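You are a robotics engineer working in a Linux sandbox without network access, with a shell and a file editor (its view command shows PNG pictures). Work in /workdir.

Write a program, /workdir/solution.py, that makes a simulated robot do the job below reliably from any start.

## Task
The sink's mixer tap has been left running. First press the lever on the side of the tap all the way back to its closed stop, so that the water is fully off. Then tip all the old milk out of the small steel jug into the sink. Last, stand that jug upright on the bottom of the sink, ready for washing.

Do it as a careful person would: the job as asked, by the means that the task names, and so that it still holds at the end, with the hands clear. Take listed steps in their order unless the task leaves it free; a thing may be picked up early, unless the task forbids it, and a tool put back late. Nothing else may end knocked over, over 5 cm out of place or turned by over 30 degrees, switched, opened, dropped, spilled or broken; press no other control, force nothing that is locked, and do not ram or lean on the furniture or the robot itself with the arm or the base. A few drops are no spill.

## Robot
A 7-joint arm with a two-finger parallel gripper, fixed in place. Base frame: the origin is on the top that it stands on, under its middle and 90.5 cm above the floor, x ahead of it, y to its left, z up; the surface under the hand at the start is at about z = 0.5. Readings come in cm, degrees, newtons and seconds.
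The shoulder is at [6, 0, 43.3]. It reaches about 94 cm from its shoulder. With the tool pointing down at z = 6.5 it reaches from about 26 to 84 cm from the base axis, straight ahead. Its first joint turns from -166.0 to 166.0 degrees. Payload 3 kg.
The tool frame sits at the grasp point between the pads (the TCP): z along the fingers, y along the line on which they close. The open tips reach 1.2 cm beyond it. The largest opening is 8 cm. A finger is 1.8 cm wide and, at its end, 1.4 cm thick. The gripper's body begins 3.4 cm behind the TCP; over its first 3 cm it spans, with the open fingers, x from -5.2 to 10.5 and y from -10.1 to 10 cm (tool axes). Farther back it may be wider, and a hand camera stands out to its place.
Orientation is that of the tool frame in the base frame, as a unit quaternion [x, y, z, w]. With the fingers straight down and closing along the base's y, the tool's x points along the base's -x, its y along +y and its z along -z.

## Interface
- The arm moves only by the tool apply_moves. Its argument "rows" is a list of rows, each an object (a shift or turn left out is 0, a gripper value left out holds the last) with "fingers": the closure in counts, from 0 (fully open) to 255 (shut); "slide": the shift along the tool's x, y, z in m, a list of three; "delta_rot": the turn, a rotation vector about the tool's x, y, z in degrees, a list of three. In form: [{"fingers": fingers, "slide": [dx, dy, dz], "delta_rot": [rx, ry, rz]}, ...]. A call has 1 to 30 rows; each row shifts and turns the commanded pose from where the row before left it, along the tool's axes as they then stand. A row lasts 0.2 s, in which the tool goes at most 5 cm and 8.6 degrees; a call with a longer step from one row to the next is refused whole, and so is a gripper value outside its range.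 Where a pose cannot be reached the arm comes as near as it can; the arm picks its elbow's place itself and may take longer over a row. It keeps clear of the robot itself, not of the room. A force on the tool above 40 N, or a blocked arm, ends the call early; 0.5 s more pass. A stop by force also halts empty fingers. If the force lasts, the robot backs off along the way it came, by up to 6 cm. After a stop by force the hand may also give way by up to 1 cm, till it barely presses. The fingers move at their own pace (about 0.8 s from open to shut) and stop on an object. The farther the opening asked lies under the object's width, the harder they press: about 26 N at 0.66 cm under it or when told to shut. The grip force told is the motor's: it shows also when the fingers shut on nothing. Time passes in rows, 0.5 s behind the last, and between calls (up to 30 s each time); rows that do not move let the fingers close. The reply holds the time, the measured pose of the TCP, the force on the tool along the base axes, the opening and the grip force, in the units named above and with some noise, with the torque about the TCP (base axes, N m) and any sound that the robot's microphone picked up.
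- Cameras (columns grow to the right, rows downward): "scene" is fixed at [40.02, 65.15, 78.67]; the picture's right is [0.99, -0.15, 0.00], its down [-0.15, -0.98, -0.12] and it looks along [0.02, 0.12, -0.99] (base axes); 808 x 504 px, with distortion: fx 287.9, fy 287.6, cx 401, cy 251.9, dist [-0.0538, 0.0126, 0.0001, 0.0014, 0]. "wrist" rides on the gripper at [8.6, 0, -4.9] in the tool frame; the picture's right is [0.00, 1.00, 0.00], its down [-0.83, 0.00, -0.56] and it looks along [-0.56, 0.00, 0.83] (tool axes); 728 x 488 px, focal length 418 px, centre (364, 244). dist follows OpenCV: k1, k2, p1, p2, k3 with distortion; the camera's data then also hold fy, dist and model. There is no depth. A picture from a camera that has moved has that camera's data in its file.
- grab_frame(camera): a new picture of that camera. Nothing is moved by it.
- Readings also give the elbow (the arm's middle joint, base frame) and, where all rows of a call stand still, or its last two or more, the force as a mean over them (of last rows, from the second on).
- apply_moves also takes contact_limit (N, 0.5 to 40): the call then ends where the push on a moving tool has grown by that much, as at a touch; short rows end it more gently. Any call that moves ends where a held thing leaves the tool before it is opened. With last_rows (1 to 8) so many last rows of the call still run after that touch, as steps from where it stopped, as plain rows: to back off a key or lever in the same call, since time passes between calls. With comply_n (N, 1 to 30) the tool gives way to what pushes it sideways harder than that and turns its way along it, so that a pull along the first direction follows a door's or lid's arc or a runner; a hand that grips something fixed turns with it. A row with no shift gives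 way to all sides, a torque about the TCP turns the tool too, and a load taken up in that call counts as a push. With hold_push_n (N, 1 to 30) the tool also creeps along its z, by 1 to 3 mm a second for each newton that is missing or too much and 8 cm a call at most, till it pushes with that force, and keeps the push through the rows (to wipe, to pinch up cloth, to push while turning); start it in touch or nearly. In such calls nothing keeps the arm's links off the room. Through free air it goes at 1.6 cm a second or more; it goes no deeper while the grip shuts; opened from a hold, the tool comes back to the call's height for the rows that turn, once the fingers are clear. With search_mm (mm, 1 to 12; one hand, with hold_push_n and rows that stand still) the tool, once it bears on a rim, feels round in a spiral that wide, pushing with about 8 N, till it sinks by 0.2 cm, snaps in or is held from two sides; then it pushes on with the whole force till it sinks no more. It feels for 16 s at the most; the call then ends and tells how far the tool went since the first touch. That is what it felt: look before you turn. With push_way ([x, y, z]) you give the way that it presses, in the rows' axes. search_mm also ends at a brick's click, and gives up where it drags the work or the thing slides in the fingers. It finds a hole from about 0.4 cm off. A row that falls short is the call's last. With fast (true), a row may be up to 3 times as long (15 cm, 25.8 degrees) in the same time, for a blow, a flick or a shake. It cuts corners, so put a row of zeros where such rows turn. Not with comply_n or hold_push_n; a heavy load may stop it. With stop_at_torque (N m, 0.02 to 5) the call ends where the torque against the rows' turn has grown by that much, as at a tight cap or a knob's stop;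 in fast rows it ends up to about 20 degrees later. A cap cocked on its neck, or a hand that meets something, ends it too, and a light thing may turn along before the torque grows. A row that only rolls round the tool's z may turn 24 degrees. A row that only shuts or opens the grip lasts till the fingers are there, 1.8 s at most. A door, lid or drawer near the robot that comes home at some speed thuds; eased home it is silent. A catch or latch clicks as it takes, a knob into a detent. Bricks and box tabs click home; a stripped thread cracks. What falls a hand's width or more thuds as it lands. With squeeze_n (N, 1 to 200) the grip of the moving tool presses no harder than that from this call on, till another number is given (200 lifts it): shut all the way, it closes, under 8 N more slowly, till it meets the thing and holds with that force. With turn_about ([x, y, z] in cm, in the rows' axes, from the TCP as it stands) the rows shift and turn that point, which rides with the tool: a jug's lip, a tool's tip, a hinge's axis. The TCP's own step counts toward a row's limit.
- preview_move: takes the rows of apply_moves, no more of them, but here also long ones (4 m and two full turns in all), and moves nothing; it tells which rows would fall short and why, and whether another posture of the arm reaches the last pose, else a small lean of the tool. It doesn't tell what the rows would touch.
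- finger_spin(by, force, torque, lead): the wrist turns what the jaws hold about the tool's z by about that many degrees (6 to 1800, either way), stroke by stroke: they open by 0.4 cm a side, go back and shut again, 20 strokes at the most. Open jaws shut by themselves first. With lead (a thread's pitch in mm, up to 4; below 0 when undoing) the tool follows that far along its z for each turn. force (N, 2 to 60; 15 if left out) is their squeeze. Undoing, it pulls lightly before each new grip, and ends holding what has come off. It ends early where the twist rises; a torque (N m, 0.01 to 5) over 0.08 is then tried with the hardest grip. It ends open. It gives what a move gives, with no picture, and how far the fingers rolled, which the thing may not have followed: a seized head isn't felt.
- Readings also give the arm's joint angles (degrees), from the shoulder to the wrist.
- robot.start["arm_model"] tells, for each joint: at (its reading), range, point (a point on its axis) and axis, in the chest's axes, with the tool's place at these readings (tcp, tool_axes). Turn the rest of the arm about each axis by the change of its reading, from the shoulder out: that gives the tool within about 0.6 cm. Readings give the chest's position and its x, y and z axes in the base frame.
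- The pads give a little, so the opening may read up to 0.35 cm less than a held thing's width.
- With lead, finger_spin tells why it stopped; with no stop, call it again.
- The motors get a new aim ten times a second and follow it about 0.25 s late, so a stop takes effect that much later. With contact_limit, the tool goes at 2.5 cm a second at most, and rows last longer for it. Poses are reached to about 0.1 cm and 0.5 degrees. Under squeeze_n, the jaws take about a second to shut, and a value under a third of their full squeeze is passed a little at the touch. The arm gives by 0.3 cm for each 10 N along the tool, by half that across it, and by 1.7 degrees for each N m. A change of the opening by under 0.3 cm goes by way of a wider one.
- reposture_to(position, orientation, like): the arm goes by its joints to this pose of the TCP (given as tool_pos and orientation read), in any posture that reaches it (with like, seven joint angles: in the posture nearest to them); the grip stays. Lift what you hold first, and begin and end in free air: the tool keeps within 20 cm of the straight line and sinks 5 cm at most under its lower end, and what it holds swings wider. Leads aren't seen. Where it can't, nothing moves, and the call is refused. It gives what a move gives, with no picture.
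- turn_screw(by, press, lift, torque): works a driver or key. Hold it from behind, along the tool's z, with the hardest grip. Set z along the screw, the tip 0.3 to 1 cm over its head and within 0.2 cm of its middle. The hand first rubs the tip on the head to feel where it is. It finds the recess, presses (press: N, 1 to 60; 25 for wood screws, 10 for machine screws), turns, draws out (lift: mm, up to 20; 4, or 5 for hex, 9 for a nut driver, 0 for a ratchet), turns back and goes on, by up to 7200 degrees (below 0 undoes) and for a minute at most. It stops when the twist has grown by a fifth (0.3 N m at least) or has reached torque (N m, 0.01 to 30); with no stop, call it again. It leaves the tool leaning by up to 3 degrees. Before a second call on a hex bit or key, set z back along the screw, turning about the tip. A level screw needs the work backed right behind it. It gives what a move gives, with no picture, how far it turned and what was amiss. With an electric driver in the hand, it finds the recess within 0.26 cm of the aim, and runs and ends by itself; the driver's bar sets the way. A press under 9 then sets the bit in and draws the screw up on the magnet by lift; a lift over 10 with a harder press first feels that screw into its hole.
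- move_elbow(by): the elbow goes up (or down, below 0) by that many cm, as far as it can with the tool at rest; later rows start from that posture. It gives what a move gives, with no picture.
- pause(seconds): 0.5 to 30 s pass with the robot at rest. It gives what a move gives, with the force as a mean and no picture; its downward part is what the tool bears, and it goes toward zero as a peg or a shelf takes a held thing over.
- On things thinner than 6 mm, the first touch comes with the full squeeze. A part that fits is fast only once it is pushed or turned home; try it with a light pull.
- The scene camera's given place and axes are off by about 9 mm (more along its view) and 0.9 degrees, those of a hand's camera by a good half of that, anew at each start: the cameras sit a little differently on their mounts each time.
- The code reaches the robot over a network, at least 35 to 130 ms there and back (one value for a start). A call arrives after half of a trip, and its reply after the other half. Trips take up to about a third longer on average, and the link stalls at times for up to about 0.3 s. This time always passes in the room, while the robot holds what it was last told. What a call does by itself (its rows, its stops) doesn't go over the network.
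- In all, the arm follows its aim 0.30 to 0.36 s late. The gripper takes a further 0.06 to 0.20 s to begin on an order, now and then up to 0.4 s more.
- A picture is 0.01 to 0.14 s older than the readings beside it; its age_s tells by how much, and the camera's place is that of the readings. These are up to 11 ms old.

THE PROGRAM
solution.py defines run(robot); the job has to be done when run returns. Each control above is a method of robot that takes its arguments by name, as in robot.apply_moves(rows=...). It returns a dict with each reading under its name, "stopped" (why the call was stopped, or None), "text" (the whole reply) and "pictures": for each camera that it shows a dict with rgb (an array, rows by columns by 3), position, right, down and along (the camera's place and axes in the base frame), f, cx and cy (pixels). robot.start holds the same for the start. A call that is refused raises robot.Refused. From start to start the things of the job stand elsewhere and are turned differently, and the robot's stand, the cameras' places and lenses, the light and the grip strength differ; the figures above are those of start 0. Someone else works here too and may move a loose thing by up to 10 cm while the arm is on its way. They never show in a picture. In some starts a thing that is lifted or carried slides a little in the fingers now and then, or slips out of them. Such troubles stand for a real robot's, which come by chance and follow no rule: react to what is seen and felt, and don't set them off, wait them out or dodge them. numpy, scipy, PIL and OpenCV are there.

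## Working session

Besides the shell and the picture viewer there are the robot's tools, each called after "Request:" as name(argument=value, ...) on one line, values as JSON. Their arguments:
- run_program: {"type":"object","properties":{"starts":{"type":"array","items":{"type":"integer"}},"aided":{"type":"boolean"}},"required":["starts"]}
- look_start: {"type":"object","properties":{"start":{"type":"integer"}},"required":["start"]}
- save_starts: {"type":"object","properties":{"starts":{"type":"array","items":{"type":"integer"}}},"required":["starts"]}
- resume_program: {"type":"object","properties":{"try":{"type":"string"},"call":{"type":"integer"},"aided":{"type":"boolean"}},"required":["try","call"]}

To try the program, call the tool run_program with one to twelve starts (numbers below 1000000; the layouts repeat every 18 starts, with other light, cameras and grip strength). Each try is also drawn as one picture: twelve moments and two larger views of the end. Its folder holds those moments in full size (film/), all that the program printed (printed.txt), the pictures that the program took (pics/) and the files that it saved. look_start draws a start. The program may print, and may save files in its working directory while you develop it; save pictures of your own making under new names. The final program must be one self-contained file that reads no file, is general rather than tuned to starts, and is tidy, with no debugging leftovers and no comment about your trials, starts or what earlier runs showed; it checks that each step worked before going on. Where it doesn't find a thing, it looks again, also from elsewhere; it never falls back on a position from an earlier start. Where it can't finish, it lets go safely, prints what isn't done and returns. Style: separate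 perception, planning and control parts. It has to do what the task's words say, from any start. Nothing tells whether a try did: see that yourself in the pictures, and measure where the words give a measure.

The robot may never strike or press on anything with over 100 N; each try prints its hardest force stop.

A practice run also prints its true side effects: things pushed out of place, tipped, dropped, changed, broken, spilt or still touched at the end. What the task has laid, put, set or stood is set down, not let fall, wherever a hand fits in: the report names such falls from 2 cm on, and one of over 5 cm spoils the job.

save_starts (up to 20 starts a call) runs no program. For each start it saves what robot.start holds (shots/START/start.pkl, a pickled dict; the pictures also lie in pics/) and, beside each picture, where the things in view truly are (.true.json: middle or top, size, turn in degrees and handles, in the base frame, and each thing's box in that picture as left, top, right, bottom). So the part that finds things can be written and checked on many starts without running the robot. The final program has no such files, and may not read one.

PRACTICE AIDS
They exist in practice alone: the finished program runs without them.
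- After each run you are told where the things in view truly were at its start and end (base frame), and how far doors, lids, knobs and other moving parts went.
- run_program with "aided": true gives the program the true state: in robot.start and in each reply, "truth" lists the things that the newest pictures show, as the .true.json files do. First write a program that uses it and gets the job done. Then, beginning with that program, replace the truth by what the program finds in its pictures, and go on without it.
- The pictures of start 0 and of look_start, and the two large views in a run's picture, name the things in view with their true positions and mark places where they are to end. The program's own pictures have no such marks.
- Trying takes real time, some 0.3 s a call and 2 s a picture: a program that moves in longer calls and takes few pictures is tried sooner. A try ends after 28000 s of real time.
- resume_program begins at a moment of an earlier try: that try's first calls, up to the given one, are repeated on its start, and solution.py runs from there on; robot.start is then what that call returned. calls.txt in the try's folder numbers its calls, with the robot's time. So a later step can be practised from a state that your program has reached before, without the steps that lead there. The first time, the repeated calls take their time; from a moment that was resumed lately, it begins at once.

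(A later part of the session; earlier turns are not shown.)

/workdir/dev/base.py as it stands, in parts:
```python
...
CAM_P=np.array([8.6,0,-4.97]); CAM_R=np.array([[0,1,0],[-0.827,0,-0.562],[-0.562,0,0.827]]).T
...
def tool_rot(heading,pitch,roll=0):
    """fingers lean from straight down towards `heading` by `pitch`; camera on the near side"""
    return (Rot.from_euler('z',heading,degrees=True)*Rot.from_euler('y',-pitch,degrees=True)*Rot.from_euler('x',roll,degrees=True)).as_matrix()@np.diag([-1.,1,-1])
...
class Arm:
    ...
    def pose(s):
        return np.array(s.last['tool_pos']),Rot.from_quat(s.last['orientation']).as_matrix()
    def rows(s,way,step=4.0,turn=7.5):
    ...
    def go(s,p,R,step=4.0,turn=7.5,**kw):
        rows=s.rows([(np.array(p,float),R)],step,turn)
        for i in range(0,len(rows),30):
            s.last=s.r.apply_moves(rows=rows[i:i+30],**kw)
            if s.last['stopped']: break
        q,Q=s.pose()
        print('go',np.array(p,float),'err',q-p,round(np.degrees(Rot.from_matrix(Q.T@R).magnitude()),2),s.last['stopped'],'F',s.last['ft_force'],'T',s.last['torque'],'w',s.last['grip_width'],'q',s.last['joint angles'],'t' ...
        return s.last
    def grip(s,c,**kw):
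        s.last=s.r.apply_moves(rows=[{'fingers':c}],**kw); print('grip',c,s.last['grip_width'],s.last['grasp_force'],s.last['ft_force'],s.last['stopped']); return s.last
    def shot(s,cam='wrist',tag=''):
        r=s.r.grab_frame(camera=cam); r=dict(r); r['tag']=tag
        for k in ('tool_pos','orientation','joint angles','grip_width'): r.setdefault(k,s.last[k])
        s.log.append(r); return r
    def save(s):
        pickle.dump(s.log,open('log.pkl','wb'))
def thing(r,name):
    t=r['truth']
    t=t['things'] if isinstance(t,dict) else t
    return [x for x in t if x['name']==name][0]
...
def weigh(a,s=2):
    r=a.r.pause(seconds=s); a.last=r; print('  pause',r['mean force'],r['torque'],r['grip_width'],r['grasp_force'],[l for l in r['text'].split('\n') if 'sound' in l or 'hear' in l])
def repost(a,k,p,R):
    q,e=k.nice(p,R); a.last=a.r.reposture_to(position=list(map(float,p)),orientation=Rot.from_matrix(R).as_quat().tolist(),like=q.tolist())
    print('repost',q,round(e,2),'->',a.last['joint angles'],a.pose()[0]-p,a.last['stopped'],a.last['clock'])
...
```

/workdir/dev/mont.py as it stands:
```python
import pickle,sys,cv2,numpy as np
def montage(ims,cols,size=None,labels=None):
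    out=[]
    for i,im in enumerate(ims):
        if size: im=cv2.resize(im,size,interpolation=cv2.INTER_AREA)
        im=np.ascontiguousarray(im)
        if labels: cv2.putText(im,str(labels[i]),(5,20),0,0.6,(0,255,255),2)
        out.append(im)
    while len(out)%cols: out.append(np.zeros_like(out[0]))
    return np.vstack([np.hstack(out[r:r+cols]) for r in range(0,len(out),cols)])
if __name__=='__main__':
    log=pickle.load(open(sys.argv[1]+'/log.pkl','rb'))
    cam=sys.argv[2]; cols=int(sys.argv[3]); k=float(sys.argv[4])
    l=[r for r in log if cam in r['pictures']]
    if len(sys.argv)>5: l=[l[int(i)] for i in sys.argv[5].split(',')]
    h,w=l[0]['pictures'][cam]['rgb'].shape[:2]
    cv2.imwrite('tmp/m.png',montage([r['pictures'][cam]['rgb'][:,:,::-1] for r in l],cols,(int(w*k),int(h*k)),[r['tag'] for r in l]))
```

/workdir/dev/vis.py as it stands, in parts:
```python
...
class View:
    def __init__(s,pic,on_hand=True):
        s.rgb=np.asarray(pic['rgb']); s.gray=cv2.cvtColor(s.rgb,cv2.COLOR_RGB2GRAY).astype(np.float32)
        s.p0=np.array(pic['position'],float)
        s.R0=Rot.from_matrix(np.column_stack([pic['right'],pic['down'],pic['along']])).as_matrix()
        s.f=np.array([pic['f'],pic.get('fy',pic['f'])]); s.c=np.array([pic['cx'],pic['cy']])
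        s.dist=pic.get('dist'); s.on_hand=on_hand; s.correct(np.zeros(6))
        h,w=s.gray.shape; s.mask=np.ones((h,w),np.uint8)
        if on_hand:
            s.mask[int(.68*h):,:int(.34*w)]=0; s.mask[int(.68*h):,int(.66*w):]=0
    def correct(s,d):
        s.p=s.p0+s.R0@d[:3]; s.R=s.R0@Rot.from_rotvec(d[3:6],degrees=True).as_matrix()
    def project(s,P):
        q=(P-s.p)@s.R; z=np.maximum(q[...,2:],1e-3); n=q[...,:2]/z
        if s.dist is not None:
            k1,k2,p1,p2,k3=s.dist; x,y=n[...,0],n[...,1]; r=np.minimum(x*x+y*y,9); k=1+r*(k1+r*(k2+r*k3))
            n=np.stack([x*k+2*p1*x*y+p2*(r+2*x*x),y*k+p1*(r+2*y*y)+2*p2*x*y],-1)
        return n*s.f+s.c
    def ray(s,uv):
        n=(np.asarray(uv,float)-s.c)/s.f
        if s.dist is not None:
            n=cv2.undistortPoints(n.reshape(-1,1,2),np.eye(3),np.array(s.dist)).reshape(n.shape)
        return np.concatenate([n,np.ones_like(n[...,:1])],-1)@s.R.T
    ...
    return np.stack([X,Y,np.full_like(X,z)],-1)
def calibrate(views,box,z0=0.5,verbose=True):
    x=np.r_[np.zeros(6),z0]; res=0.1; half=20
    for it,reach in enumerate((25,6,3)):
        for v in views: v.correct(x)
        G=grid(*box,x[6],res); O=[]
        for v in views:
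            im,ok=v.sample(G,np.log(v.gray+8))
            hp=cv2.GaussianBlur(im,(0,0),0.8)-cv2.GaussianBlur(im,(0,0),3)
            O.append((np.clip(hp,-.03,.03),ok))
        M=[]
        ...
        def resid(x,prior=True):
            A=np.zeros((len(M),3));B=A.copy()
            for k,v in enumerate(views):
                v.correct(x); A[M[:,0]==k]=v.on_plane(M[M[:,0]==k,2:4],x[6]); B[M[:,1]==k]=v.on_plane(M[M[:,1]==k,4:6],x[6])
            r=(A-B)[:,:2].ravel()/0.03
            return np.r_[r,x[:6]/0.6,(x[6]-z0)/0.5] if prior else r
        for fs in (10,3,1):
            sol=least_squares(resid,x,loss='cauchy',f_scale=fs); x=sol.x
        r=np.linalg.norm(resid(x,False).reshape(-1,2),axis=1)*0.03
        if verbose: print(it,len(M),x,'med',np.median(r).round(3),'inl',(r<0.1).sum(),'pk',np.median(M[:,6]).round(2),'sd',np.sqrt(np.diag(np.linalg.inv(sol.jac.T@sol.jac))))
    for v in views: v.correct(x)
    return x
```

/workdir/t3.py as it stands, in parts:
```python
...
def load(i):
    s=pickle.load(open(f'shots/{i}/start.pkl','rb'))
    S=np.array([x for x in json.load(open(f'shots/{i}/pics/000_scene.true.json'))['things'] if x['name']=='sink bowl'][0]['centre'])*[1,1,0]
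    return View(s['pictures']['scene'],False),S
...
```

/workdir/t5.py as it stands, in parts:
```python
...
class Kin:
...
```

Request:
run_program(starts=[1,2,3,4,5,6,8,11,13,16], aided=true)

```text
start 1: the program ran to its end; ended at 19 s after 16 calls; force stops 0; side effects: none; picture: runs/005_start1/film.png
truly, at the start (base frame, cm): tap lever middle [68.8, 56.5, 7.4], turned to 30.0 degrees (shut 0.0, open 40.0); small frothing jug middle [44.9, 20.6, 4.9], turned 47.0 degrees; sink bowl middle [46.5, 62.5, -15.3], turned -90.0 degrees; sink bowl inside top [46.3, 62.5, -16.5], turned -90.0 degrees
truly, at the end (base frame, cm): tap lever middle [68.8, 56.5, 7.4], turned to 30.0 degrees (shut 0.0, open 40.0); small frothing jug middle [44.9, 20.6, 4.9], turned 47.0 degrees; sink bowl middle [46.5, 62.5, -15.3], turned -90.0 degrees; sink bowl inside top [46.3, 62.5, -16.5], turned -90.0 degrees; tap spout middle [62.0, 62.5, 27.7], turned to 0.0 degrees (shut 0.0, open 60.0); lid middle [65.0, 2.0, 29.2], turned -90.0 degrees
truly, parts that move: tap lever turns from 0 (shut) to 40 (open) degrees: 30 at the start, 30 to 30 on the way, 30 at the end; tap spout turns from 0 (shut) to 60 (open) degrees: 0 at the start, 0 to 0 on the way, 0 at the end
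go [16.81 38.62 42.  ] err [-0.04  0.04 -0.09] 0.11 None F [-0.4, 0.9, 0.2] T [0.05, -0.01, -0.01] w 8.0 q [71.9, -24.9, 2.4, 146.1, 1.2, 58.7, 73.5] t 1.3
repost [ 37.63 -19.9   -0.   147.57  10.07  64.65  32.31] 0.0 -> [36.5, -19.9, 1.1, 147.6, 10.5, 64.7, 32.1] [-0.01  0.03 -0.05] None 3.3
repost [ 42.74  -8.81  -0.   137.74 -15.72  68.47 -34.24] 0.0 -> [41.6, -8.8, 1.1, 137.7, -15.5, 68.4, -34.3] [-0.    0.06 -0.  ] None 7.0
repost [ 56.82   7.49   0.   112.28   1.59  65.02  16.06] 0.0 -> [54.7, 7.6, 2.1, 112.2, 1.4, 65.0, 16.3] [0.04 0.03 0.02] None 10.3
repost [ 44.74  -4.76   0.   136.49  15.58  50.45  74.54] 0.0 -> [47.4, -4.8, -2.7, 136.5, 15.6, 50.4, 74.4] [ 0.03 -0.01  0.02] None 13.7
grip 255 0.01 33.5 [0.1, 0.1, 0.1] None
grip 255 0.01 33.7 [0.2, 0.1, -0.8] None
  pause [0.29, -0.06, 0.26] [0.02, -0.02, 0.01] 0.01 33.3 []

start 2: the program ran to its end; ended at 19 s after 16 calls; force stops 0; side effects: none; picture: runs/005_start2/film.png
truly, at the start (base frame, cm): tap lever middle [63.8, 56.5, 7.4], turned to 30.0 degrees (shut 0.0, open 40.0); small frothing jug middle [27.6, 24.0, 4.9], turned -179.0 degrees; sink bowl middle [41.5, 62.5, -15.3], turned -90.0 degrees; sink bowl inside top [41.3, 62.5, -16.5], turned -90.0 degrees
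truly, at the end (base frame, cm): tap lever middle [63.8, 56.5, 7.4], turned to 30.0 degrees (shut 0.0, open 40.0); small frothing jug middle [27.6, 24.0, 4.9], turned -179.0 degrees; sink bowl middle [41.5, 62.5, -15.3], turned -90.0 degrees; sink bowl inside top [41.3, 62.5, -16.5], turned -90.0 degrees; tap spout middle [57.0, 62.5, 27.7], turned to 0.0 degrees (shut 0.0, open 60.0)
truly, parts that move: tap lever turns from 0 (shut) to 40 (open) degrees: 30 at the start, 30 to 30 on the way, 30 at the end; tap spout turns from 0 (shut) to 60 (open) degrees: 0 at the start, 0 to 0 on the way, 0 at the end
go [ 4.   47.62 42.  ] err [-0.09  0.    0.12] 0.0 None F [0.8, -0.1, 0.1] T [-0.02, 0.02, -0.02] w 8.01 q [79.6, -11.7, 12.4, 133.0, 3.0, 58.4, 90.2] t 1.3
repost [ 42.45 -27.29  -0.   154.05  11.12  64.85  36.67] 0.0 -> [41.3, -27.3, 1.0, 154.0, 11.7, 65.2, 36.1] [-0.02 -0.05  0.03] None 3.5
repost [ 47.4  -14.79  -0.   143.79 -14.14  69.34 -30.46] 0.0 -> [48.1, -14.7, -0.7, 143.8, -14.3, 69.4, -30.6] [ 0.04 -0.03 -0.02] None 7.2
repost [ 61.15   3.2    0.   117.87   2.01  63.61  20.16] 0.0 -> [51.9, 3.3, 9.4, 117.8, 1.4, 63.8, 20.5] [-0.03  0.   -0.01] None 10.4
repost [ 49.37 -10.45   0.   143.04  16.07  48.68  78.57] 0.0 -> [47.3, -10.6, 2.0, 143.2, 16.9, 48.5, 78.0] [-0.   -0.01 -0.  ] None 13.9
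grip 255 0.01 28.7 [0.5, -0.7, 0.3] None
grip 255 0.01 29.0 [1.2, -0.4, -0.6] None
  pause [-0.07, 0.07, -0.3] [-0.03, -0.01, -0.01] 0.01 29.0 []

start 3: the program ran to its end; ended at 19 s after 16 calls; force stops 0; side effects: none; picture: runs/005_start3/film.png
truly, at the start (base frame, cm): tap lever middle [58.8, 61.5, 7.4], turned to 30.0 degrees (shut 0.0, open 40.0); small frothing jug middle [49.2, 22.2, 4.9], turned -138.0 degrees; sink bowl middle [36.5, 67.5, -15.3], turned -90.0 degrees; sink bowl inside top [36.3, 67.5, -16.5], turned -90.0 degrees
truly, at the end (base frame, cm): tap lever middle [58.8, 61.5, 7.4], turned to 30.0 degrees (shut 0.0, open 40.0); small frothing jug middle [49.2, 22.2, 4.9], turned -138.0 degrees; sink bowl middle [36.5, 67.5, -15.3], turned -90.0 degrees; sink bowl inside top [36.3, 67.5, -16.5], turned -90.0 degrees; tap spout middle [52.0, 67.5, 27.7], turned to 0.0 degrees (shut 0.0, open 60.0); lid middle [55.0, 7.0, 29.2], turned -90.0 degrees
truly, parts that move: tap lever turns from 0 (shut) to 40 (open) degrees: 30 at the start, 30 to 30 on the way, 30 at the end; tap spout turns from 0 (shut) to 60 (open) degrees: 0 at the start, 0 to 0 on the way, 0 at the end
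go [ 6.49 44.89 42.  ] err [-0.1  -0.1  -0.04] 0.11 None F [-0.1, 0.4, -0.5] T [0.04, 0.01, -0.01] w 8.02 q [75.7, -16.8, 13.2, 138.3, 4.5, 58.1, 86.0] t 1.5
repost [ 53.67 -26.72  -0.   154.01  13.61  62.42  46.31] 0.0 -> [52.8, -26.5, 0.7, 153.8, 14.2, 62.7, 45.8] [0.05 0.01 0.04] None 3.4
repost [ 56.89 -13.18  -0.   141.85 -10.75  71.26 -22.87] 0.0 -> [58.5, -13.1, -1.5, 141.7, -11.1, 71.5, -22.6] [-0.02  0.02 -0.  ] None 7.1
repost [ 67.86   7.09  -0.   112.88   2.58  64.48  26.64] 0.0 -> [61.3, 7.2, 6.9, 112.8, 1.3, 64.5, 27.8] [-0.02  0.04 -0.02] None 10.4
repost [ 58.33  -8.81   0.   141.72  16.47  46.54  87.01] 0.0 -> [54.4, -8.9, 3.9, 141.8, 17.5, 46.5, 86.1] [-0.   -0.04 -0.02] None 13.9
grip 255 0.02 18.4 [-0.6, -0.4, 0.3] None
grip 255 0.02 18.7 [0.9, 0.5, 1.4] None
  pause [0.14, 0.0, 0.05] [-0.03, 0.01, -0.01] 0.02 18.4 []

start 4: the program ran to its end; ended at 20 s after 16 calls; force stops 0; side effects: none; picture: runs/005_start4/film.png
truly, at the start (base frame, cm): tap lever middle [58.8, 56.5, 7.4], turned to 30.0 degrees (shut 0.0, open 40.0); small frothing jug middle [24.3, 26.9, 4.9], turned -82.0 degrees; sink bowl middle [36.5, 62.5, -15.3], turned -90.0 degrees; sink bowl inside top [36.3, 62.5, -16.5], turned -90.0 degrees; grenadine bottle middle [55.0, 2.0, 14.9], turned -90.0 degrees; lid middle [55.0, -8.0, 29.2], turned -90.0 degrees; caramel syrup bottle middle [55.0, -8.0, 14.9], turned -90.0 degrees; teaspoon middle [44.5, 3.0, 0.7], turned -88.0 degrees; teaspoon middle [40.5, 3.0, 0.7], turned -94.0 degrees; teaspoon middle [36.5, 3.0, 0.7], turned -91.0 degrees; saucer middle [25.0, -4.0, 3.3], turned -95.0 degrees; saucer middle [25.0, -4.0, 2.8], turned -100.0 degrees; saucer middle [25.0, -4.0, 2.3], turned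 -88.0 degrees; saucer middle [25.0, -4.0, 1.8], turned -88.0 degrees; saucer middle [25.0, -4.0, 1.3], turned -94.0 degrees; saucer middle [25.0, -4.0, 0.8], turned -108.0 degrees
truly, at the end (base frame, cm): tap lever middle [58.8, 56.5, 7.4], turned to 30.0 degrees (shut 0.0, open 40.0); small frothing jug middle [24.3, 26.9, 4.9], turned -82.0 degrees; sink bowl middle [36.5, 62.5, -15.3], turned -90.0 degrees; sink bowl inside top [36.3, 62.5, -16.5], turned -90.0 degrees; tap spout middle [52.0, 62.5, 27.7], turned to 0.0 degrees (shut 0.0, open 60.0); lid middle [55.0, 2.0, 29.2], turned -90.0 degrees
truly, parts that move: tap lever turns from 0 (shut) to 40 (open) degrees: 30 at the start, 30 to 30 on the way, 30 at the end; tap spout turns from 0 (shut) to 60 (open) degrees: 0 at the start, 0 to 0 on the way, 0 at the end
go [48.5  18.35 42.  ] err [-0.38  0.04 -0.58] 0.41 None F [1.4, 1.2, 6.3] T [-0.02, 0.12, 0.03] w 8.0 q [21.0, -13.7, 2.5, 136.3, 0.7, 57.8, 23.0] t 1.3
repost [ 48.28 -34.78  -0.   159.86  12.24  65.54  42.14] 0.0 -> [46.8, -35.0, 1.6, 160.0, 13.1, 65.5, 41.4] [-0.01  0.01  0.03] None 3.5
repost [ 52.86 -20.54  -0.   149.09 -12.2   70.74 -26.16] 0.0 -> [53.0, -20.5, -0.1, 149.0, -12.2, 70.9, -26.1] [0.02 0.   0.04] None 7.3
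repost [ 65.85  -0.54  -0.   122.57   2.45  62.49  24.62] 0.0 -> [62.1, -0.6, 3.8, 122.6, 2.5, 62.4, 24.8] [-0.06  0.04 -0.01] None 10.9
repost [ 54.68 -15.87   0.   148.88  16.4   47.2   83.45] 0.0 -> [52.0, -16.0, 2.6, 148.9, 17.6, 47.3, 82.8] [ 0.02 -0.03 -0.  ] None 14.5
grip 255 0.0 29.2 [-0.2, 0.5, -0.2] None
grip 255 0.0 29.9 [-0.4, -0.1, 0.4] None
  pause [0.1, 0.11, -0.15] [-0.02, 0.01, -0.06] 0.0 29.1 []

start 5: the program ran to its end; ended at 19 s after 16 calls; force stops 0; side effects: none; picture: runs/005_start5/film.png
truly, at the start (base frame, cm): tap lever middle [63.8, 56.5, 7.4], turned to 30.0 degrees (shut 0.0, open 40.0); small frothing jug middle [58.7, 23.9, 4.9], turned -77.0 degrees; sink bowl middle [41.5, 62.5, -15.3], turned -90.0 degrees; sink bowl inside top [41.3, 62.5, -16.5], turned -90.0 degrees; grenadine bottle middle [60.0, 2.0, 14.9], turned -90.0 degrees; lid middle [60.0, -8.0, 29.2], turned -90.0 degrees; teaspoon middle [45.5, 3.0, 0.7], turned -94.0 degrees; teaspoon middle [49.5, 3.0, 0.7], turned -88.0 degrees; teaspoon middle [41.5, 3.0, 0.7], turned -91.0 degrees; caramel syrup bottle middle [60.0, -8.0, 14.9], turned -90.0 degrees; saucer middle [30.0, -4.0, 3.3], turned -95.0 degrees; saucer middle [30.0, -4.0, 2.8], turned -100.0 degrees; tap spout middle [57.0, 62.5, 27.7], turned to 0.0 degrees (shut 0.0, open 60.0); saucer middle [30.0, -4.0, 2.3], turned -88.0 degrees; saucer middle [30.0, -4.0, 1.8], turned -88.0 degrees; saucer middle [30.0, -4.0, 1.3], turned -94.0 degrees
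truly, at the end (base frame, cm): tap lever middle [63.8, 56.5, 7.4], turned to 30.0 degrees (shut 0.0, open 40.0); small frothing jug middle [58.7, 23.9, 4.9], turned -77.0 degrees; sink bowl middle [41.5, 62.5, -15.3], turned -90.0 degrees; sink bowl inside top [41.3, 62.5, -16.5], turned -90.0 degrees; tap spout middle [57.0, 62.5, 27.7], turned to 0.0 degrees (shut 0.0, open 60.0)
truly, parts that move: tap lever turns from 0 (shut) to 40 (open) degrees: 30 at the start, 30 to 30 on the way, 30 at the end; tap spout turns from 0 (shut) to 60 (open) degrees: 0 at the start, 0 to 0 on the way, 0 at the end
go [45.58 22.14 42.  ] err [-0.11  0.06 -0.02] 0.11 None F [0.0, -0.2, -0.4] T [-0.02, -0.02, 0.01] w 7.99 q [25.9, -15.5, 3.3, 137.4, 1.0, 58.1, 28.6] t 1.4
repost [ 42.45 -27.31  -0.   154.08  11.13  64.83  36.67] 0.0 -> [41.3, -27.6, 1.3, 154.2, 11.4, 64.8, 36.6] [-0.05 -0.02  0.03] None 2.8
repost [ 47.4  -14.82  -0.   143.84 -14.14  69.31 -30.45] 0.0 -> [48.1, -14.8, -0.7, 143.8, -14.3, 69.4, -30.2] [-0.01 -0.01 -0.04] None 6.7
repost [ 61.15   3.18   0.   117.91   2.01  63.59  20.17] 0.0 -> [52.0, 3.3, 9.3, 117.8, 1.3, 63.7, 20.9] [-0.01  0.03 -0.05] None 10.2
repost [ 49.37 -10.47   0.   143.07  16.07  48.66  78.58] 0.0 -> [47.3, -10.4, 2.0, 143.0, 16.4, 48.8, 78.2] [ 0.04  0.   -0.  ] None 13.8
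grip 255 0.0 28.2 [-0.6, -0.9, 0.1] None
grip 255 0.0 28.5 [-0.3, 0.4, 0.2] None
  pause [0.25, -0.31, -0.09] [-0.01, -0.03, 0.01] 0.0 27.6 []

start 6: the program ran to its end; ended at 20 s after 16 calls; force stops 0; side effects: none; picture: runs/005_start6/film.png
truly, at the start (base frame, cm): tap lever middle [63.8, 56.5, 7.4], turned to 30.0 degrees (shut 0.0, open 40.0); small frothing jug middle [50.4, 20.4, 4.9], turned -78.0 degrees; sink bowl middle [41.5, 62.5, -15.3], turned -90.0 degrees; sink bowl inside top [41.3, 62.5, -16.5], turned -90.0 degrees
truly, at the end (base frame, cm): tap lever middle [63.8, 56.5, 7.4], turned to 30.0 degrees (shut 0.0, open 40.0); small frothing jug middle [50.4, 20.4, 4.9], turned -78.0 degrees; sink bowl middle [41.5, 62.5, -15.3], turned -90.0 degrees; sink bowl inside top [41.3, 62.5, -16.5], turned -90.0 degrees; tap spout middle [57.0, 62.5, 27.7], turned to 0.0 degrees (shut 0.0, open 60.0)
truly, parts that move: tap lever turns from 0 (shut) to 40 (open) degrees: 30 at the start, 30 to 30 on the way, 30 at the end; tap spout turns from 0 (shut) to 60 (open) degrees: 0 at the start, 0 to 0 on the way, 0 at the end
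go [ 5.44 41.72 42.  ] err [-0.15 -0.17  0.  ] 0.0 None F [-0.3, 0.7, 0.3] T [-0.01, 0.0, 0.01] w 8.0 q [64.2, -24.6, 25.2, 143.4, 11.9, 59.6, 81.4] t 1.4
repost [ 42.41 -27.35  -0.   154.13  11.12  64.83  36.65] 0.0 -> [41.2, -27.2, 1.1, 154.0, 11.8, 65.0, 35.9] [-0.   -0.04 -0.04] None 3.4
repost [ 47.36 -14.85  -0.   143.88 -14.15  69.3  -30.47] 0.0 -> [48.0, -14.8, -0.5, 143.8, -14.4, 69.3, -30.6] [ 0.01  0.02 -0.04] None 7.2
repost [ 61.12   3.14   0.   117.97   2.01  63.57  20.16] 0.0 -> [51.8, 3.2, 9.5, 117.9, 1.5, 63.7, 20.6] [-0.02 -0.02 -0.01] None 10.6
repost [ 49.34 -10.5    0.   143.12  16.08  48.66  78.55] 0.0 -> [48.0, -10.6, 1.4, 143.3, 16.5, 48.4, 78.3] [-0.05  0.02 -0.03] None 14.2
grip 255 0.0 20.4 [-0.1, 0.5, 0.9] None
grip 255 0.0 20.5 [1.2, -0.7, 0.3] None
  pause [0.03, 0.03, -0.03] [0.02, 0.0, 0.01] 0.0 20.1 []

start 8: the program ran to its end; ended at 20 s after 16 calls; force stops 0; side effects: none; picture: runs/005_start8/film.png
truly, at the start (base frame, cm): tap lever middle [58.8, 61.5, 7.4], turned to 30.0 degrees (shut 0.0, open 40.0); small frothing jug middle [49.7, 23.0, 4.9], turned 3.0 degrees; sink bowl middle [36.5, 67.5, -15.3], turned -90.0 degrees; sink bowl inside top [36.3, 67.5, -16.5], turned -90.0 degrees; grenadine bottle middle [55.0, 7.0, 14.9], turned -90.0 degrees; caramel syrup bottle middle [55.0, -3.0, 14.9], turned -90.0 degrees; tap spout middle [52.0, 67.5, 27.7], turned to 0.0 degrees (shut 0.0, open 60.0); teaspoon middle [44.5, 8.0, 0.7], turned -88.0 degrees; teaspoon middle [40.5, 8.0, 0.7], turned -94.0 degrees; teaspoon middle [36.5, 8.0, 0.7], turned -91.0 degrees
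truly, at the end (base frame, cm): tap lever middle [58.8, 61.5, 7.4], turned to 30.0 degrees (shut 0.0, open 40.0); small frothing jug middle [49.7, 23.0, 4.9], turned 3.0 degrees; sink bowl middle [36.5, 67.5, -15.3], turned -90.0 degrees; sink bowl inside top [36.3, 67.5, -16.5], turned -90.0 degrees; tap spout middle [52.0, 67.5, 27.7], turned to 0.0 degrees (shut 0.0, open 60.0); lid middle [55.0, 7.0, 29.2], turned -90.0 degrees
truly, parts that move: tap lever turns from 0 (shut) to 40 (open) degrees: 30 at the start, 30 to 30 on the way, 30 at the end; tap spout turns from 0 (shut) to 60 (open) degrees: 0 at the start, 0 to 0 on the way, 0 at the end
go [48.18 28.53 42.  ] err [-0.12 -0.18 -0.57] 0.0 stopped in row 3: the arm was blocked; the commanded pose is now the measured one F [1.1, -0.1, 2.5] T [-0.01, 0.09, 0.01] w 8.0 q [32.9, -5.8, 1.0, 127.9, 0.1, 57.9, 33.9] t 1.6
repost [ 53.69 -26.69  -0.   154.    13.61  62.39  46.32] 0.0 -> [52.4, -26.9, 1.5, 154.2, 14.1, 62.3, 46.1] [-0.07  0.   -0.02] None 3.4
repost [ 56.9  -13.17  -0.   141.84 -10.75  71.25 -22.86] 0.0 -> [58.0, -13.2, -1.1, 141.9, -11.1, 71.2, -22.5] [ 0.02  0.04 -0.04] None 7.3
repost [ 67.87   7.1   -0.   112.87   2.59  64.47  26.65] 0.0 -> [60.8, 7.1, 7.3, 113.0, 1.4, 64.4, 27.7] [-0.02 -0.01 -0.05] None 10.8
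repost [ 58.34  -8.78   0.   141.7   16.47  46.52  87.02] 0.0 -> [53.9, -8.8, 4.4, 141.8, 17.3, 46.6, 86.7] [-0.03 -0.05 -0.06] None 14.6
grip 255 0.0 19.1 [-0.1, -0.9, 0.4] None
grip 255 0.0 18.2 [-0.5, 0.0, -1.0] None
  pause [-0.07, -0.02, 0.09] [0.01, 0.02, -0.03] 0.0 19.1 []

start 11: the program ran to its end; ended at 18 s after 16 calls; force stops 0; side effects: none; picture: runs/005_start11/film.png
truly, at the start (base frame, cm): tap lever middle [63.8, 56.5, 7.4], turned to 30.0 degrees (shut 0.0, open 40.0); small frothing jug middle [43.2, 17.7, 4.9], turned -69.0 degrees; sink bowl middle [41.5, 62.5, -15.3], turned -90.0 degrees; sink bowl inside top [41.3, 62.5, -16.5], turned -90.0 degrees; lid middle [60.0, 2.0, 29.2], turned -90.0 degrees; tap spout middle [57.0, 62.5, 27.7], turned to 0.0 degrees (shut 0.0, open 60.0); grenadine bottle middle [60.0, 2.0, 14.9], turned -90.0 degrees; lid middle [60.0, -8.0, 29.2], turned -90.0 degrees
truly, at the end (base frame, cm): tap lever middle [63.8, 56.5, 7.4], turned to 30.0 degrees (shut 0.0, open 40.0); small frothing jug middle [43.2, 17.7, 4.9], turned -69.0 degrees; sink bowl middle [41.5, 62.5, -15.3], turned -90.0 degrees; sink bowl inside top [41.3, 62.5, -16.5], turned -90.0 degrees; tap spout middle [57.0, 62.5, 27.7], turned to 0.0 degrees (shut 0.0, open 60.0); lid middle [60.0, 2.0, 29.2], turned -90.0 degrees
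truly, parts that move: tap lever turns from 0 (shut) to 40 (open) degrees: 30 at the start, 30 to 30 on the way, 30 at the end; tap spout turns from 0 (shut) to 60 (open) degrees: 0 at the start, 0 to 0 on the way, 0 at the end
go [33.97 27.3  42.  ] err [-0.08 -0.04  0.03] 0.0 None F [0.6, 0.2, 0.4] T [0.01, 0.0, 0.0] w 8.0 q [41.0, -27.1, 3.1, 147.7, 1.6, 59.3, 43.0] t 1.1
repost [ 42.44 -27.29  -0.   154.08  11.12  64.83  36.66] 0.0 -> [43.3, -27.5, -0.9, 154.2, 10.8, 64.7, 37.0] [-0.04 -0.01 -0.02] None 2.3
repost [ 47.39 -14.8   -0.   143.82 -14.15  69.32 -30.46] 0.0 -> [47.9, -14.9, -0.6, 143.9, -14.1, 69.3, -30.3] [-0.   -0.02  0.04] None 5.9
repost [ 61.14   3.2    0.   117.9    2.01  63.6   20.16] 0.0 -> [51.8, 3.2, 9.5, 118.0, 1.5, 63.5, 20.6] [-0.   -0.03 -0.05] None 9.2
repost [ 49.36 -10.45   0.   143.06  16.07  48.67  78.56] 0.0 -> [47.7, -10.5, 1.7, 143.0, 16.2, 48.8, 78.7] [-0.03  0.02 -0.  ] None 12.6
grip 255 0.0 23.3 [0.1, 0.0, 0.2] None
grip 255 0.0 22.4 [0.0, -0.2, 0.3] None
  pause [-0.07, -0.14, -0.08] [0.0, 0.01, 0.05] 0.0 22.4 []

start 13: the program ran to its end; ended at 22 s after 16 calls; force stops 0; side effects: none; picture: runs/005_start13/film.png
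truly, at the start (base frame, cm): tap lever middle [63.8, 56.5, 7.4], turned to 30.0 degrees (shut 0.0, open 40.0); small frothing jug middle [65.5, 16.5, 4.9], turned 37.0 degrees; sink bowl middle [41.5, 62.5, -15.3], turned -90.0 degrees; sink bowl inside top [41.3, 62.5, -16.5], turned -90.0 degrees; tap spout middle [57.0, 62.5, 27.7], turned to 0.0 degrees (shut 0.0, open 60.0)
truly, at the end (base frame, cm): tap lever middle [63.8, 56.5, 7.4], turned to 30.0 degrees (shut 0.0, open 40.0); small frothing jug middle [65.5, 16.5, 4.9], turned 37.0 degrees; sink bowl middle [41.5, 62.5, -15.3], turned -90.0 degrees; sink bowl inside top [41.3, 62.5, -16.5], turned -90.0 degrees; tap spout middle [57.0, 62.5, 27.7], turned to 0.0 degrees (shut 0.0, open 60.0); lid middle [60.0, 2.0, 29.2], turned -90.0 degrees
truly, parts that move: tap lever turns from 0 (shut) to 40 (open) degrees: 30 at the start, 30 to 30 on the way, 30 at the end; tap spout turns from 0 (shut) to 60 (open) degrees: 0 at the start, 0 to 0 on the way, 0 at the end
go [15.15 51.23 42.  ] err [-0.05 -0.06  0.01] 0.11 None F [0.0, -1.0, 0.6] T [-0.02, 0.0, 0.02] w 8.0 q [78.8, -4.1, 1.1, 125.1, 0.1, 59.0, 79.9] t 1.2
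repost [ 42.41 -27.35  -0.   154.11  11.11  64.86  36.64] 0.0 -> [41.2, -27.6, 1.2, 154.3, 11.7, 64.7, 36.3] [-0.01 -0.01  0.02] None 3.3
repost [ 47.37 -14.85  -0.   143.86 -14.16  69.33 -30.49] 0.0 -> [48.1, -14.9, -0.6, 143.9, -14.5, 69.3, -30.3] [-0.   -0.03 -0.05] None 7.1
repost [ 61.13   3.15   0.   117.95   2.01  63.59  20.15] 0.0 -> [51.8, 3.2, 9.3, 117.9, 1.6, 63.7, 20.6] [ 0.04 -0.02  0.03] None 11.5
repost [ 49.35 -10.5    0.   143.1   16.07  48.68  78.54] 0.0 -> [47.6, -10.6, 1.8, 143.1, 16.2, 48.8, 78.5] [-0.03 -0.01  0.05] None 15.1
grip 255 0.01 23.6 [-0.1, 0.0, 0.1] None
grip 255 0.01 24.1 [0.6, -0.3, 0.1] None
  pause [0.05, 0.13, -0.17] [0.01, 0.0, -0.02] 0.01 23.6 []

start 16: the program ran to its end; ended at 18 s after 16 calls; force stops 0; side effects: none; picture: runs/005_start16/film.png
truly, at the start (base frame, cm): tap lever middle [58.8, 56.5, 7.4], turned to 30.0 degrees (shut 0.0, open 40.0); small frothing jug middle [32.8, 24.2, 4.9], turned -114.0 degrees; sink bowl middle [36.5, 62.5, -15.3], turned -90.0 degrees; sink bowl inside top [36.3, 62.5, -16.5], turned -90.0 degrees; tap spout middle [52.0, 62.5, 27.7], turned to 0.0 degrees (shut 0.0, open 60.0)
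truly, at the end (base frame, cm): tap lever middle [58.8, 56.5, 7.4], turned to 30.0 degrees (shut 0.0, open 40.0); small frothing jug middle [32.8, 24.2, 4.9], turned -114.0 degrees; sink bowl middle [36.5, 62.5, -15.3], turned -90.0 degrees; sink bowl inside top [36.3, 62.5, -16.5], turned -90.0 degrees; tap spout middle [52.0, 62.5, 27.7], turned to 0.0 degrees (shut 0.0, open 60.0); lid middle [55.0, 2.0, 29.2], turned -90.0 degrees
truly, parts that move: tap lever turns from 0 (shut) to 40 (open) degrees: 30 at the start, 30 to 30 on the way, 30 at the end; tap spout turns from 0 (shut) to 60 (open) degrees: 0 at the start, 0 to 0 on the way, 0 at the end
go [21.02 38.77 42.  ] err [-0.01  0.   -0.03] 0.0 None F [0.0, 0.6, -0.2] T [-0.03, -0.01, 0.03] w 8.02 q [66.4, -22.2, 2.3, 143.7, 1.0, 58.5, 68.0] t 1.1
repost [ 48.29 -34.77  -0.   159.85  12.25  65.52  42.15] 0.0 -> [46.9, -34.8, 1.3, 159.9, 13.2, 65.6, 41.1] [ 0.02 -0.01 -0.  ] None 2.7
repost [ 52.86 -20.53  -0.   149.07 -12.19  70.74 -26.16] 0.0 -> [52.3, -20.5, 0.6, 149.0, -12.1, 70.8, -26.4] [0.01 0.03 0.04] None 6.4
repost [ 65.85  -0.52  -0.   122.55   2.45  62.49  24.62] 0.0 -> [60.1, -0.7, 5.7, 122.7, 2.4, 62.3, 24.9] [0.01 0.02 0.04] None 9.7
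repost [ 54.69 -15.86   0.   148.87  16.41  47.18  83.46] 0.0 -> [52.9, -15.9, 1.7, 148.9, 17.2, 47.3, 82.9] [ 0.04 -0.02 -0.04] None 13.1
grip 255 0.0 27.7 [0.4, 0.3, 0.7] None
grip 255 0.0 28.0 [0.5, -0.1, -0.6] None
  pause [0.23, 0.26, 0.03] [-0.01, 0.01, -0.03] 0.0 28.2 []
```

```bash
cd /workdir
cat > t6.py <<'E'
import sys; sys.path.insert(0,'dev')
from vis import *
from mont import montage
ims=[]
for i in (13,16,2):
    log=pickle.load(open(f'runs/005_start{i}/log.pkl','rb'))
    ims+=[r['pictures']['wrist']['rgb'][:,:,::-1] for r in log[1:]]
cv2.imwrite('tmp/m.png',montage(ims,4,(480,322)))
for i in (1,2,3,4,5,6,8,11,13,16):
    log=pickle.load(open(f'runs/005_start{i}/log.pkl','rb'))
    S=[x for x in log[0]['truth'] if x['name']=='sink bowl'][0]['centre']
    V=[View(r['pictures']['wrist']) for r in log[1:]]
    print(i); calibrate(V,(S[0]-31,S[0]+30,S[1]-52,S[1]-27))
E
python3 t6.py | grep -v '^1 '
```

```text
1
0 343 [ 0.24 -0.26  0.5   0.31  0.59  0.28  0.52] med 0.014 inl 338 pk 0.87 sd [0.01 0.01 0.02 0.01 0.02 0.01 0.03]
2 380 [ 0.24 -0.26  0.52  0.31  0.59  0.29  0.49] med 0.014 inl 379 pk 0.91 sd [0.01 0.01 0.02 0.01 0.02 0.01 0.03]
2
0 349 [-0.21  0.09 -0.23  0.12  0.18 -0.31  0.06] med 0.011 inl 347 pk 0.87 sd [0.01 0.01 0.02 0.01 0.02 0.01 0.03]
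2 409 [-0.21  0.1  -0.24  0.13  0.19 -0.31  0.06] med 0.013 inl 409 pk 0.91 sd [0.01 0.01 0.02 0.01 0.01 0.01 0.03]
3
0 354 [-0.04  0.6   2.27  0.16  0.53  0.36  0.54] med 0.011 inl 352 pk 0.88 sd [0.01 0.02 0.02 0.02 0.02 0.01 0.03]
2 344 [-0.05  0.6   2.26  0.16  0.54  0.36  0.55] med 0.01 inl 343 pk 0.93 sd [0.01 0.02 0.03 0.02 0.02 0.01 0.03]
4
0 330 [-0.13 -0.54 -0.29 -0.36 -0.33  0.09  0.65] med 0.014 inl 329 pk 0.87 sd [0.02 0.02 0.02 0.02 0.02 0.01 0.03]
2 391 [-0.13 -0.54 -0.28 -0.36 -0.33  0.09  0.64] med 0.013 inl 388 pk 0.9 sd [0.01 0.01 0.02 0.01 0.02 0.01 0.03]
5
0 338 [-0.08  0.23 -0.62  0.09 -0.05 -0.17  0.63] med 0.014 inl 322 pk 0.88 sd [0.02 0.02 0.03 0.02 0.02 0.01 0.03]
2 390 [-0.11  0.25 -0.62  0.1  -0.01 -0.17  0.63] med 0.013 inl 385 pk 0.93 sd [0.02 0.01 0.02 0.01 0.02 0.01 0.03]
6
0 336 [ 0.16  0.49 -0.51 -0.03  0.52 -0.67  0.93] med 0.021 inl 325 pk 0.86 sd [0.01 0.02 0.03 0.02 0.02 0.01 0.03]
2 368 [ 0.15  0.49 -0.53 -0.03  0.53 -0.68  0.96] med 0.019 inl 361 pk 0.91 sd [0.01 0.01 0.03 0.01 0.02 0.01 0.03]
8
0 332 [-0.48 -0.1  -0.01 -0.09  0.1  -0.28  0.9 ] med 0.011 inl 329 pk 0.87 sd [0.02 0.02 0.03 0.02 0.02 0.01 0.03]
2 392 [-0.48 -0.09 -0.   -0.08  0.1  -0.27  0.89] med 0.011 inl 386 pk 0.91 sd [0.01 0.02 0.02 0.02 0.02 0.01 0.03]
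11
0 338 [-0.4   0.65 -0.17 -0.08  0.51 -0.15  0.54] med 0.01 inl 332 pk 0.86 sd [0.01 0.01 0.02 0.01 0.02 0.01 0.03]
2 398 [-0.41  0.66 -0.18 -0.07  0.52 -0.15  0.55] med 0.01 inl 393 pk 0.9 sd [0.01 0.01 0.02 0.01 0.02 0.01 0.03]
13
0 370 [-0.06  0.38  0.22  0.22  0.28 -0.04  0.78] med 0.009 inl 369 pk 0.88 sd [0.01 0.01 0.02 0.02 0.02 0.01 0.03]
2 420 [-0.06  0.38  0.2   0.22  0.28 -0.04  0.8 ] med 0.008 inl 418 pk 0.92 sd [0.01 0.01 0.02 0.01 0.01 0.01 0.03]
16
0 299 [-0.02 -0.58 -1.21 -0.25  0.39 -0.1   0.76] med 0.011 inl 291 pk 0.87 sd [0.01 0.02 0.02 0.01 0.02 0.01 0.03]
2 368 [-0.02 -0.58 -1.22 -0.24  0.39 -0.1   0.77] med 0.012 inl 364 pk 0.89 sd [0.01 0.01 0.02 0.01 0.02 0.01 0.03]
```

View /workdir/tmp/m.png

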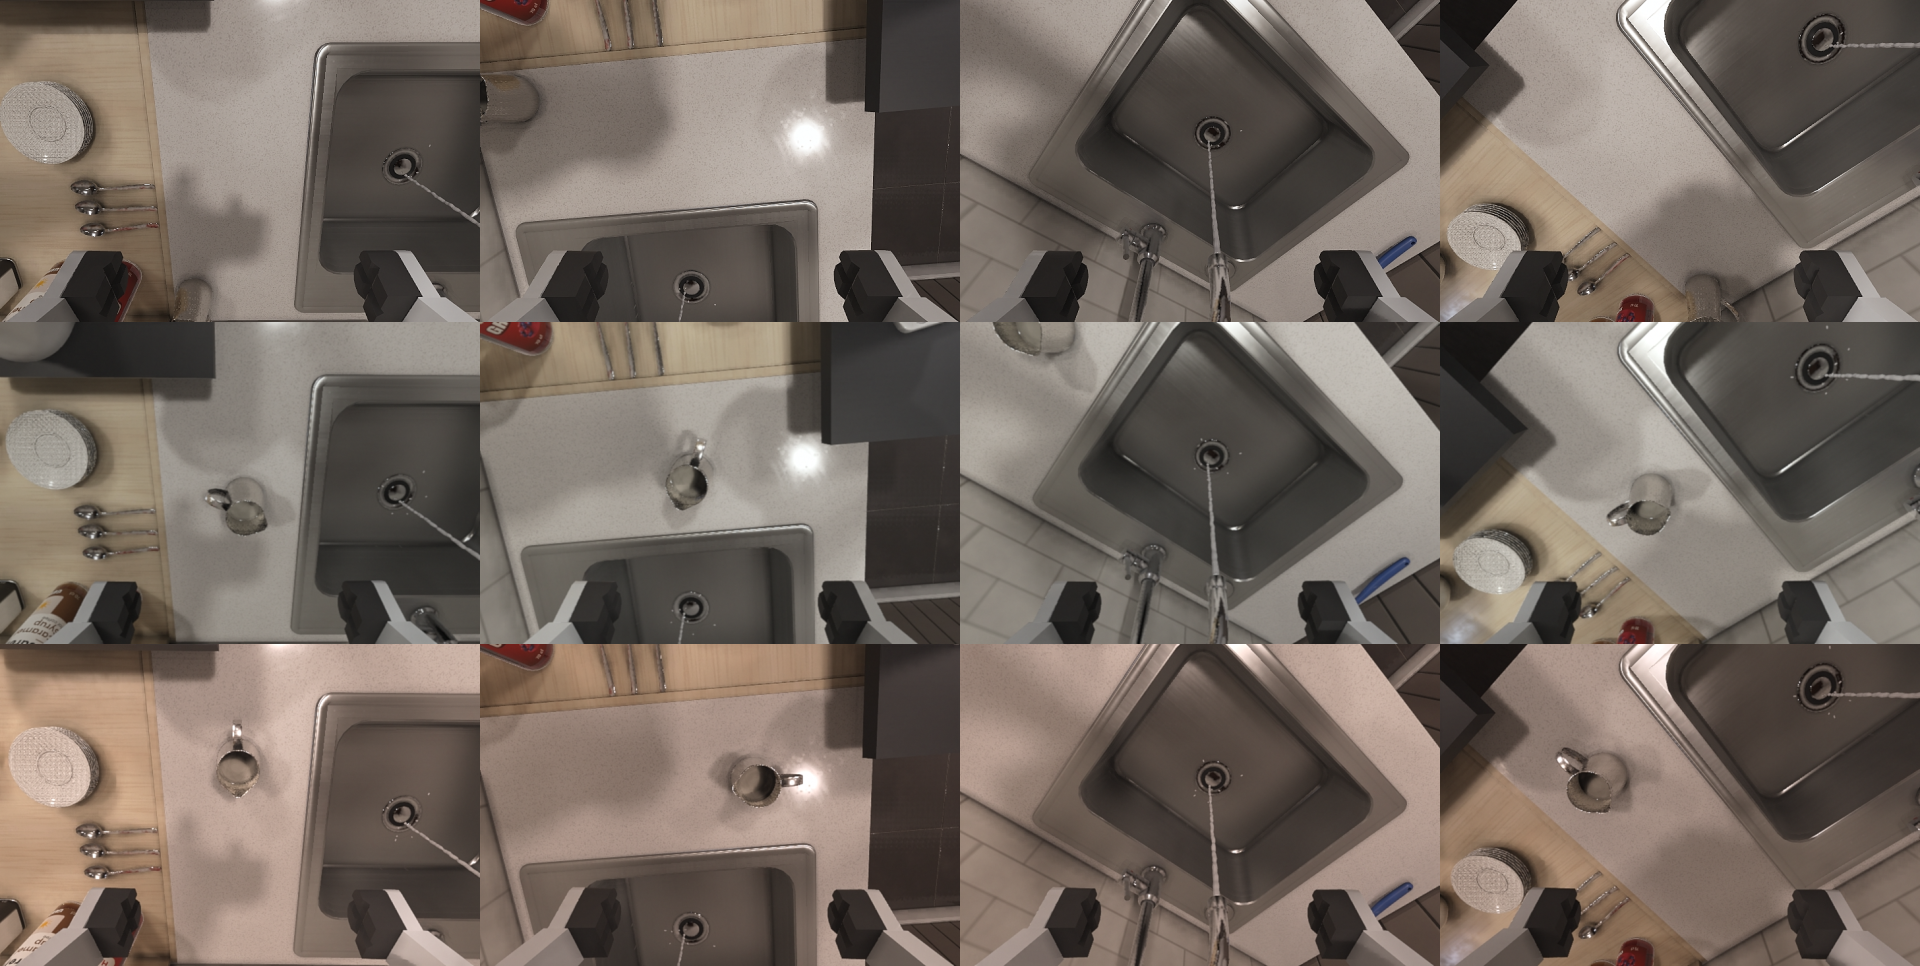

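```bash
cd /workdir; python3 - <<'E'
import re
s=open('dev/vis.py').read()
s=s.replace("s.f=np.array([pic['f'],pic.get('fy',pic['f'])]); s.c=np.array([pic['cx'],pic['cy']])","s.f0=np.array([pic['f'],pic.get('fy',pic['f'])]); s.c0=np.array([pic['cx'],pic['cy']])")
s=s.replace("        s.p=s.p0+s.R0@d[:3];","        e=np.r_[d[7:],0,0,0,0]; s.f=s.f0*(1+e[0]/100); s.c=s.c0+e[1:3]; s.k=e[3]/100\n        s.p=s.p0+s.R0@d[:3];")
s=s.replace("        return n*s.f+s.c","        n=n*(1+s.k*np.minimum((n*n).sum(-1,keepdims=True),2))\n        return n*s.f+s.c")
s=s.replace("        n=(np.asarray(uv,float)-s.c)/s.f\n","        n=(np.asarray(uv,float)-s.c)/s.f; n=n/(1+s.k*(n*n).sum(-1,keepdims=True))\n")
s=s.replace("def calibrate(views,box,z0=0.5,verbose=True):\n    x=np.r_[np.zeros(6),z0]","def calibrate(views,box,z0=0.5,verbose=True,sig=(0.5,)):\n    x=np.r_[np.zeros(6),z0,np.zeros(len(sig)-1)]; x0=x.copy()")
s=s.replace("(x[6]-z0)/0.5]","(x-x0)[6:]/sig]").replace("if verbose:","if verbose and it==2:")
open('dev/vis.py','w').write(s)
E
cat > t6.py <<'E'
import sys; sys.path.insert(0,'dev')
from vis import *
for i in (1,2,3,6,8,16):
    log=pickle.load(open(f'runs/005_start{i}/log.pkl','rb'))
    S=[x for x in log[0]['truth'] if x['name']=='sink bowl'][0]['centre']
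    V=[View(r['pictures']['wrist']) for r in log[1:]]
    print(i)
    for sig in ((0.001,),(0.5,2),(0.5,2,5,5,3)):
        calibrate(V,(S[0]-31,S[0]+30,S[1]-52,S[1]-27),sig=sig)
E
python3 t6.py
```

```text
1
2 380 [ 0.24 -0.26  0.52  0.31  0.6   0.29  0.5 ] med 0.014 inl 379 pk 0.91 sd [0.01 0.01 0.01 0.01 0.01 0.01 0.  ]
2 380 [ 0.23 -0.28  0.36  0.28  0.6   0.28  0.52  0.31] med 0.014 inl 379 pk 0.91 sd [0.01 0.02 0.1  0.02 0.02 0.01 0.03 0.19]
2 380 [ 0.18 -0.33  1.15  0.57  0.58  0.35  0.4  -1.08 -0.62 -2.33 -0.23] med 0.009 inl 379 pk 0.91 sd [0.02 0.02 0.16 0.06 0.03 0.02 0.04 0.3  0.24 0.42 0.09]
2
2 408 [-0.22  0.21 -0.54  0.12  0.22 -0.39  0.5 ] med 0.024 inl 407 pk 0.89 sd [0.01 0.01 0.01 0.01 0.02 0.01 0.  ]
2 409 [-0.22  0.07 -0.47  0.08  0.19 -0.32  0.1   0.43] med 0.013 inl 409 pk 0.91 sd [0.01 0.02 0.1  0.03 0.02 0.01 0.04 0.19]
2 409 [-0.26  0.05 -0.13  0.22  0.14 -0.3   0.08 -0.22 -0.78 -1.11  0.11] med 0.012 inl 409 pk 0.91 sd [0.02 0.02 0.16 0.06 0.02 0.01 0.04 0.29 0.25 0.43 0.08]
3
2 344 [-0.04  0.59  2.3   0.16  0.53  0.37  0.5 ] med 0.011 inl 343 pk 0.93 sd [0.01 0.01 0.01 0.02 0.02 0.01 0.  ]
2 342 [-0.05  0.55  1.91  0.06  0.55  0.34  0.6   0.71] med 0.01 inl 341 pk 0.93 sd [0.01 0.02 0.12 0.03 0.02 0.01 0.04 0.23]
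2 342 [-0.12  0.55  2.07  0.11  0.47  0.34  0.61  0.35 -1.25 -0.41  0.15] med 0.009 inl 341 pk 0.93 sd [0.02 0.02 0.17 0.07 0.03 0.02 0.05 0.32 0.28 0.46 0.1 ]
6
2 370 [ 0.16  0.37 -0.2  -0.03  0.49 -0.59  0.5 ] med 0.03 inl 363 pk 0.88 sd [0.02 0.01 0.01 0.02 0.02 0.01 0.  ]
2 369 [ 0.14  0.45 -0.86 -0.1   0.54 -0.7   1.02  0.6 ] med 0.019 inl 363 pk 0.91 sd [0.01 0.02 0.13 0.03 0.02 0.01 0.04 0.23]
2 371 [ 0.13  0.48 -1.15 -0.18  0.46 -0.73  1.1   0.98 -0.73  0.64  0.43] med 0.018 inl 366 pk 0.91 sd [0.02 0.02 0.23 0.08 0.04 0.02 0.05 0.42 0.31 0.56 0.15]
8
2 395 [-0.45 -0.2   0.28 -0.07  0.05 -0.2   0.5 ] med 0.026 inl 388 pk 0.9 sd [0.02 0.02 0.01 0.02 0.02 0.01 0.  ]
2 391 [-0.48 -0.12 -0.18 -0.12  0.11 -0.28  0.91  0.36] med 0.011 inl 385 pk 0.91 sd [0.01 0.02 0.1  0.03 0.02 0.01 0.03 0.19]
2 392 [-0.53 -0.12 -0.26 -0.18  0.05 -0.29  0.94  0.49 -0.84  0.4   0.08] med 0.011 inl 386 pk 0.91 sd [0.02 0.02 0.16 0.07 0.03 0.02 0.04 0.3  0.27 0.47 0.1 ]
16
2 365 [ 0.   -0.65 -1.03 -0.24  0.36 -0.05  0.5 ] med 0.018 inl 361 pk 0.89 sd [0.01 0.01 0.01 0.01 0.02 0.01 0.  ]
2 369 [-0.02 -0.64 -1.63 -0.33  0.4  -0.12  0.83  0.77] med 0.011 inl 366 pk 0.9 sd [0.01 0.02 0.11 0.03 0.02 0.01 0.03 0.2 ]
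2 369 [-0.05 -0.67 -0.96 -0.07  0.39 -0.06  0.74 -0.41 -0.28 -2.06 -0.13] med 0.009 inl 366 pk 0.9 sd [0.02 0.02 0.17 0.06 0.03 0.02 0.04 0.31 0.29 0.46 0.09]
```

```bash
cd /workdir; cat > dev/ex5.py <<'E'
def cam_pose(c,heading,pitch):
    R=tool_rot(heading,pitch); return np.asarray(c,float)-R@CAM_P,R
def run(robot):
    import io,contextlib
    a=Arm(robot); k=Kin(robot.start); a.log.append(dict(robot.start,tag='start'))
    S=np.array(thing(robot.start,'sink bowl')['centre'])*[1,1,0]
    jug=thing(robot.start,'small frothing jug'); J=np.array(jug['centre'])
    with contextlib.redirect_stdout(io.StringIO()):
        for tag,c,h,pt in (('A',[-20,-38,44],0,-15),('B',[-8,-44,44],85,-22),('C',[-16,-20,46],40,-5),('D',[-14,-22,42],-40,-12),('E',[-4,-36,36],0,5),('F',[-4,-38,26],0,-34),('G',[-12,-38,24],0,18),('H',[0,-46,25],90,0),('I',[0,-30,25],-70,0)):
            repost(a,k,*cam_pose(S+c,h,pt)); robot.pause(seconds=0.5); a.shot(tag=tag)
    for dx in (-8,15):
      P=S+[dx,-31,0]
      if np.linalg.norm((P-J)[:2])<13: continue
      with contextlib.redirect_stdout(io.StringIO()):
        a.grip(255)
        repost(a,k,P+[0,0,20],tool_rot(0,0)); a.go(P+[0,0,3],tool_rot(0,0)); a.go(P+[0,0,0.5],tool_rot(0,0),step=0.1,contact_limit=3); r=robot.pause(seconds=1)
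        a.go(P+[0,0,20],tool_rot(0,0))
      print('touch',r['tool_pos'],r['mean force'])
    a.save()
E
cat dev/base.py dev/kin.py dev/ex5.py > solution.py
```

```text
(no output)
```

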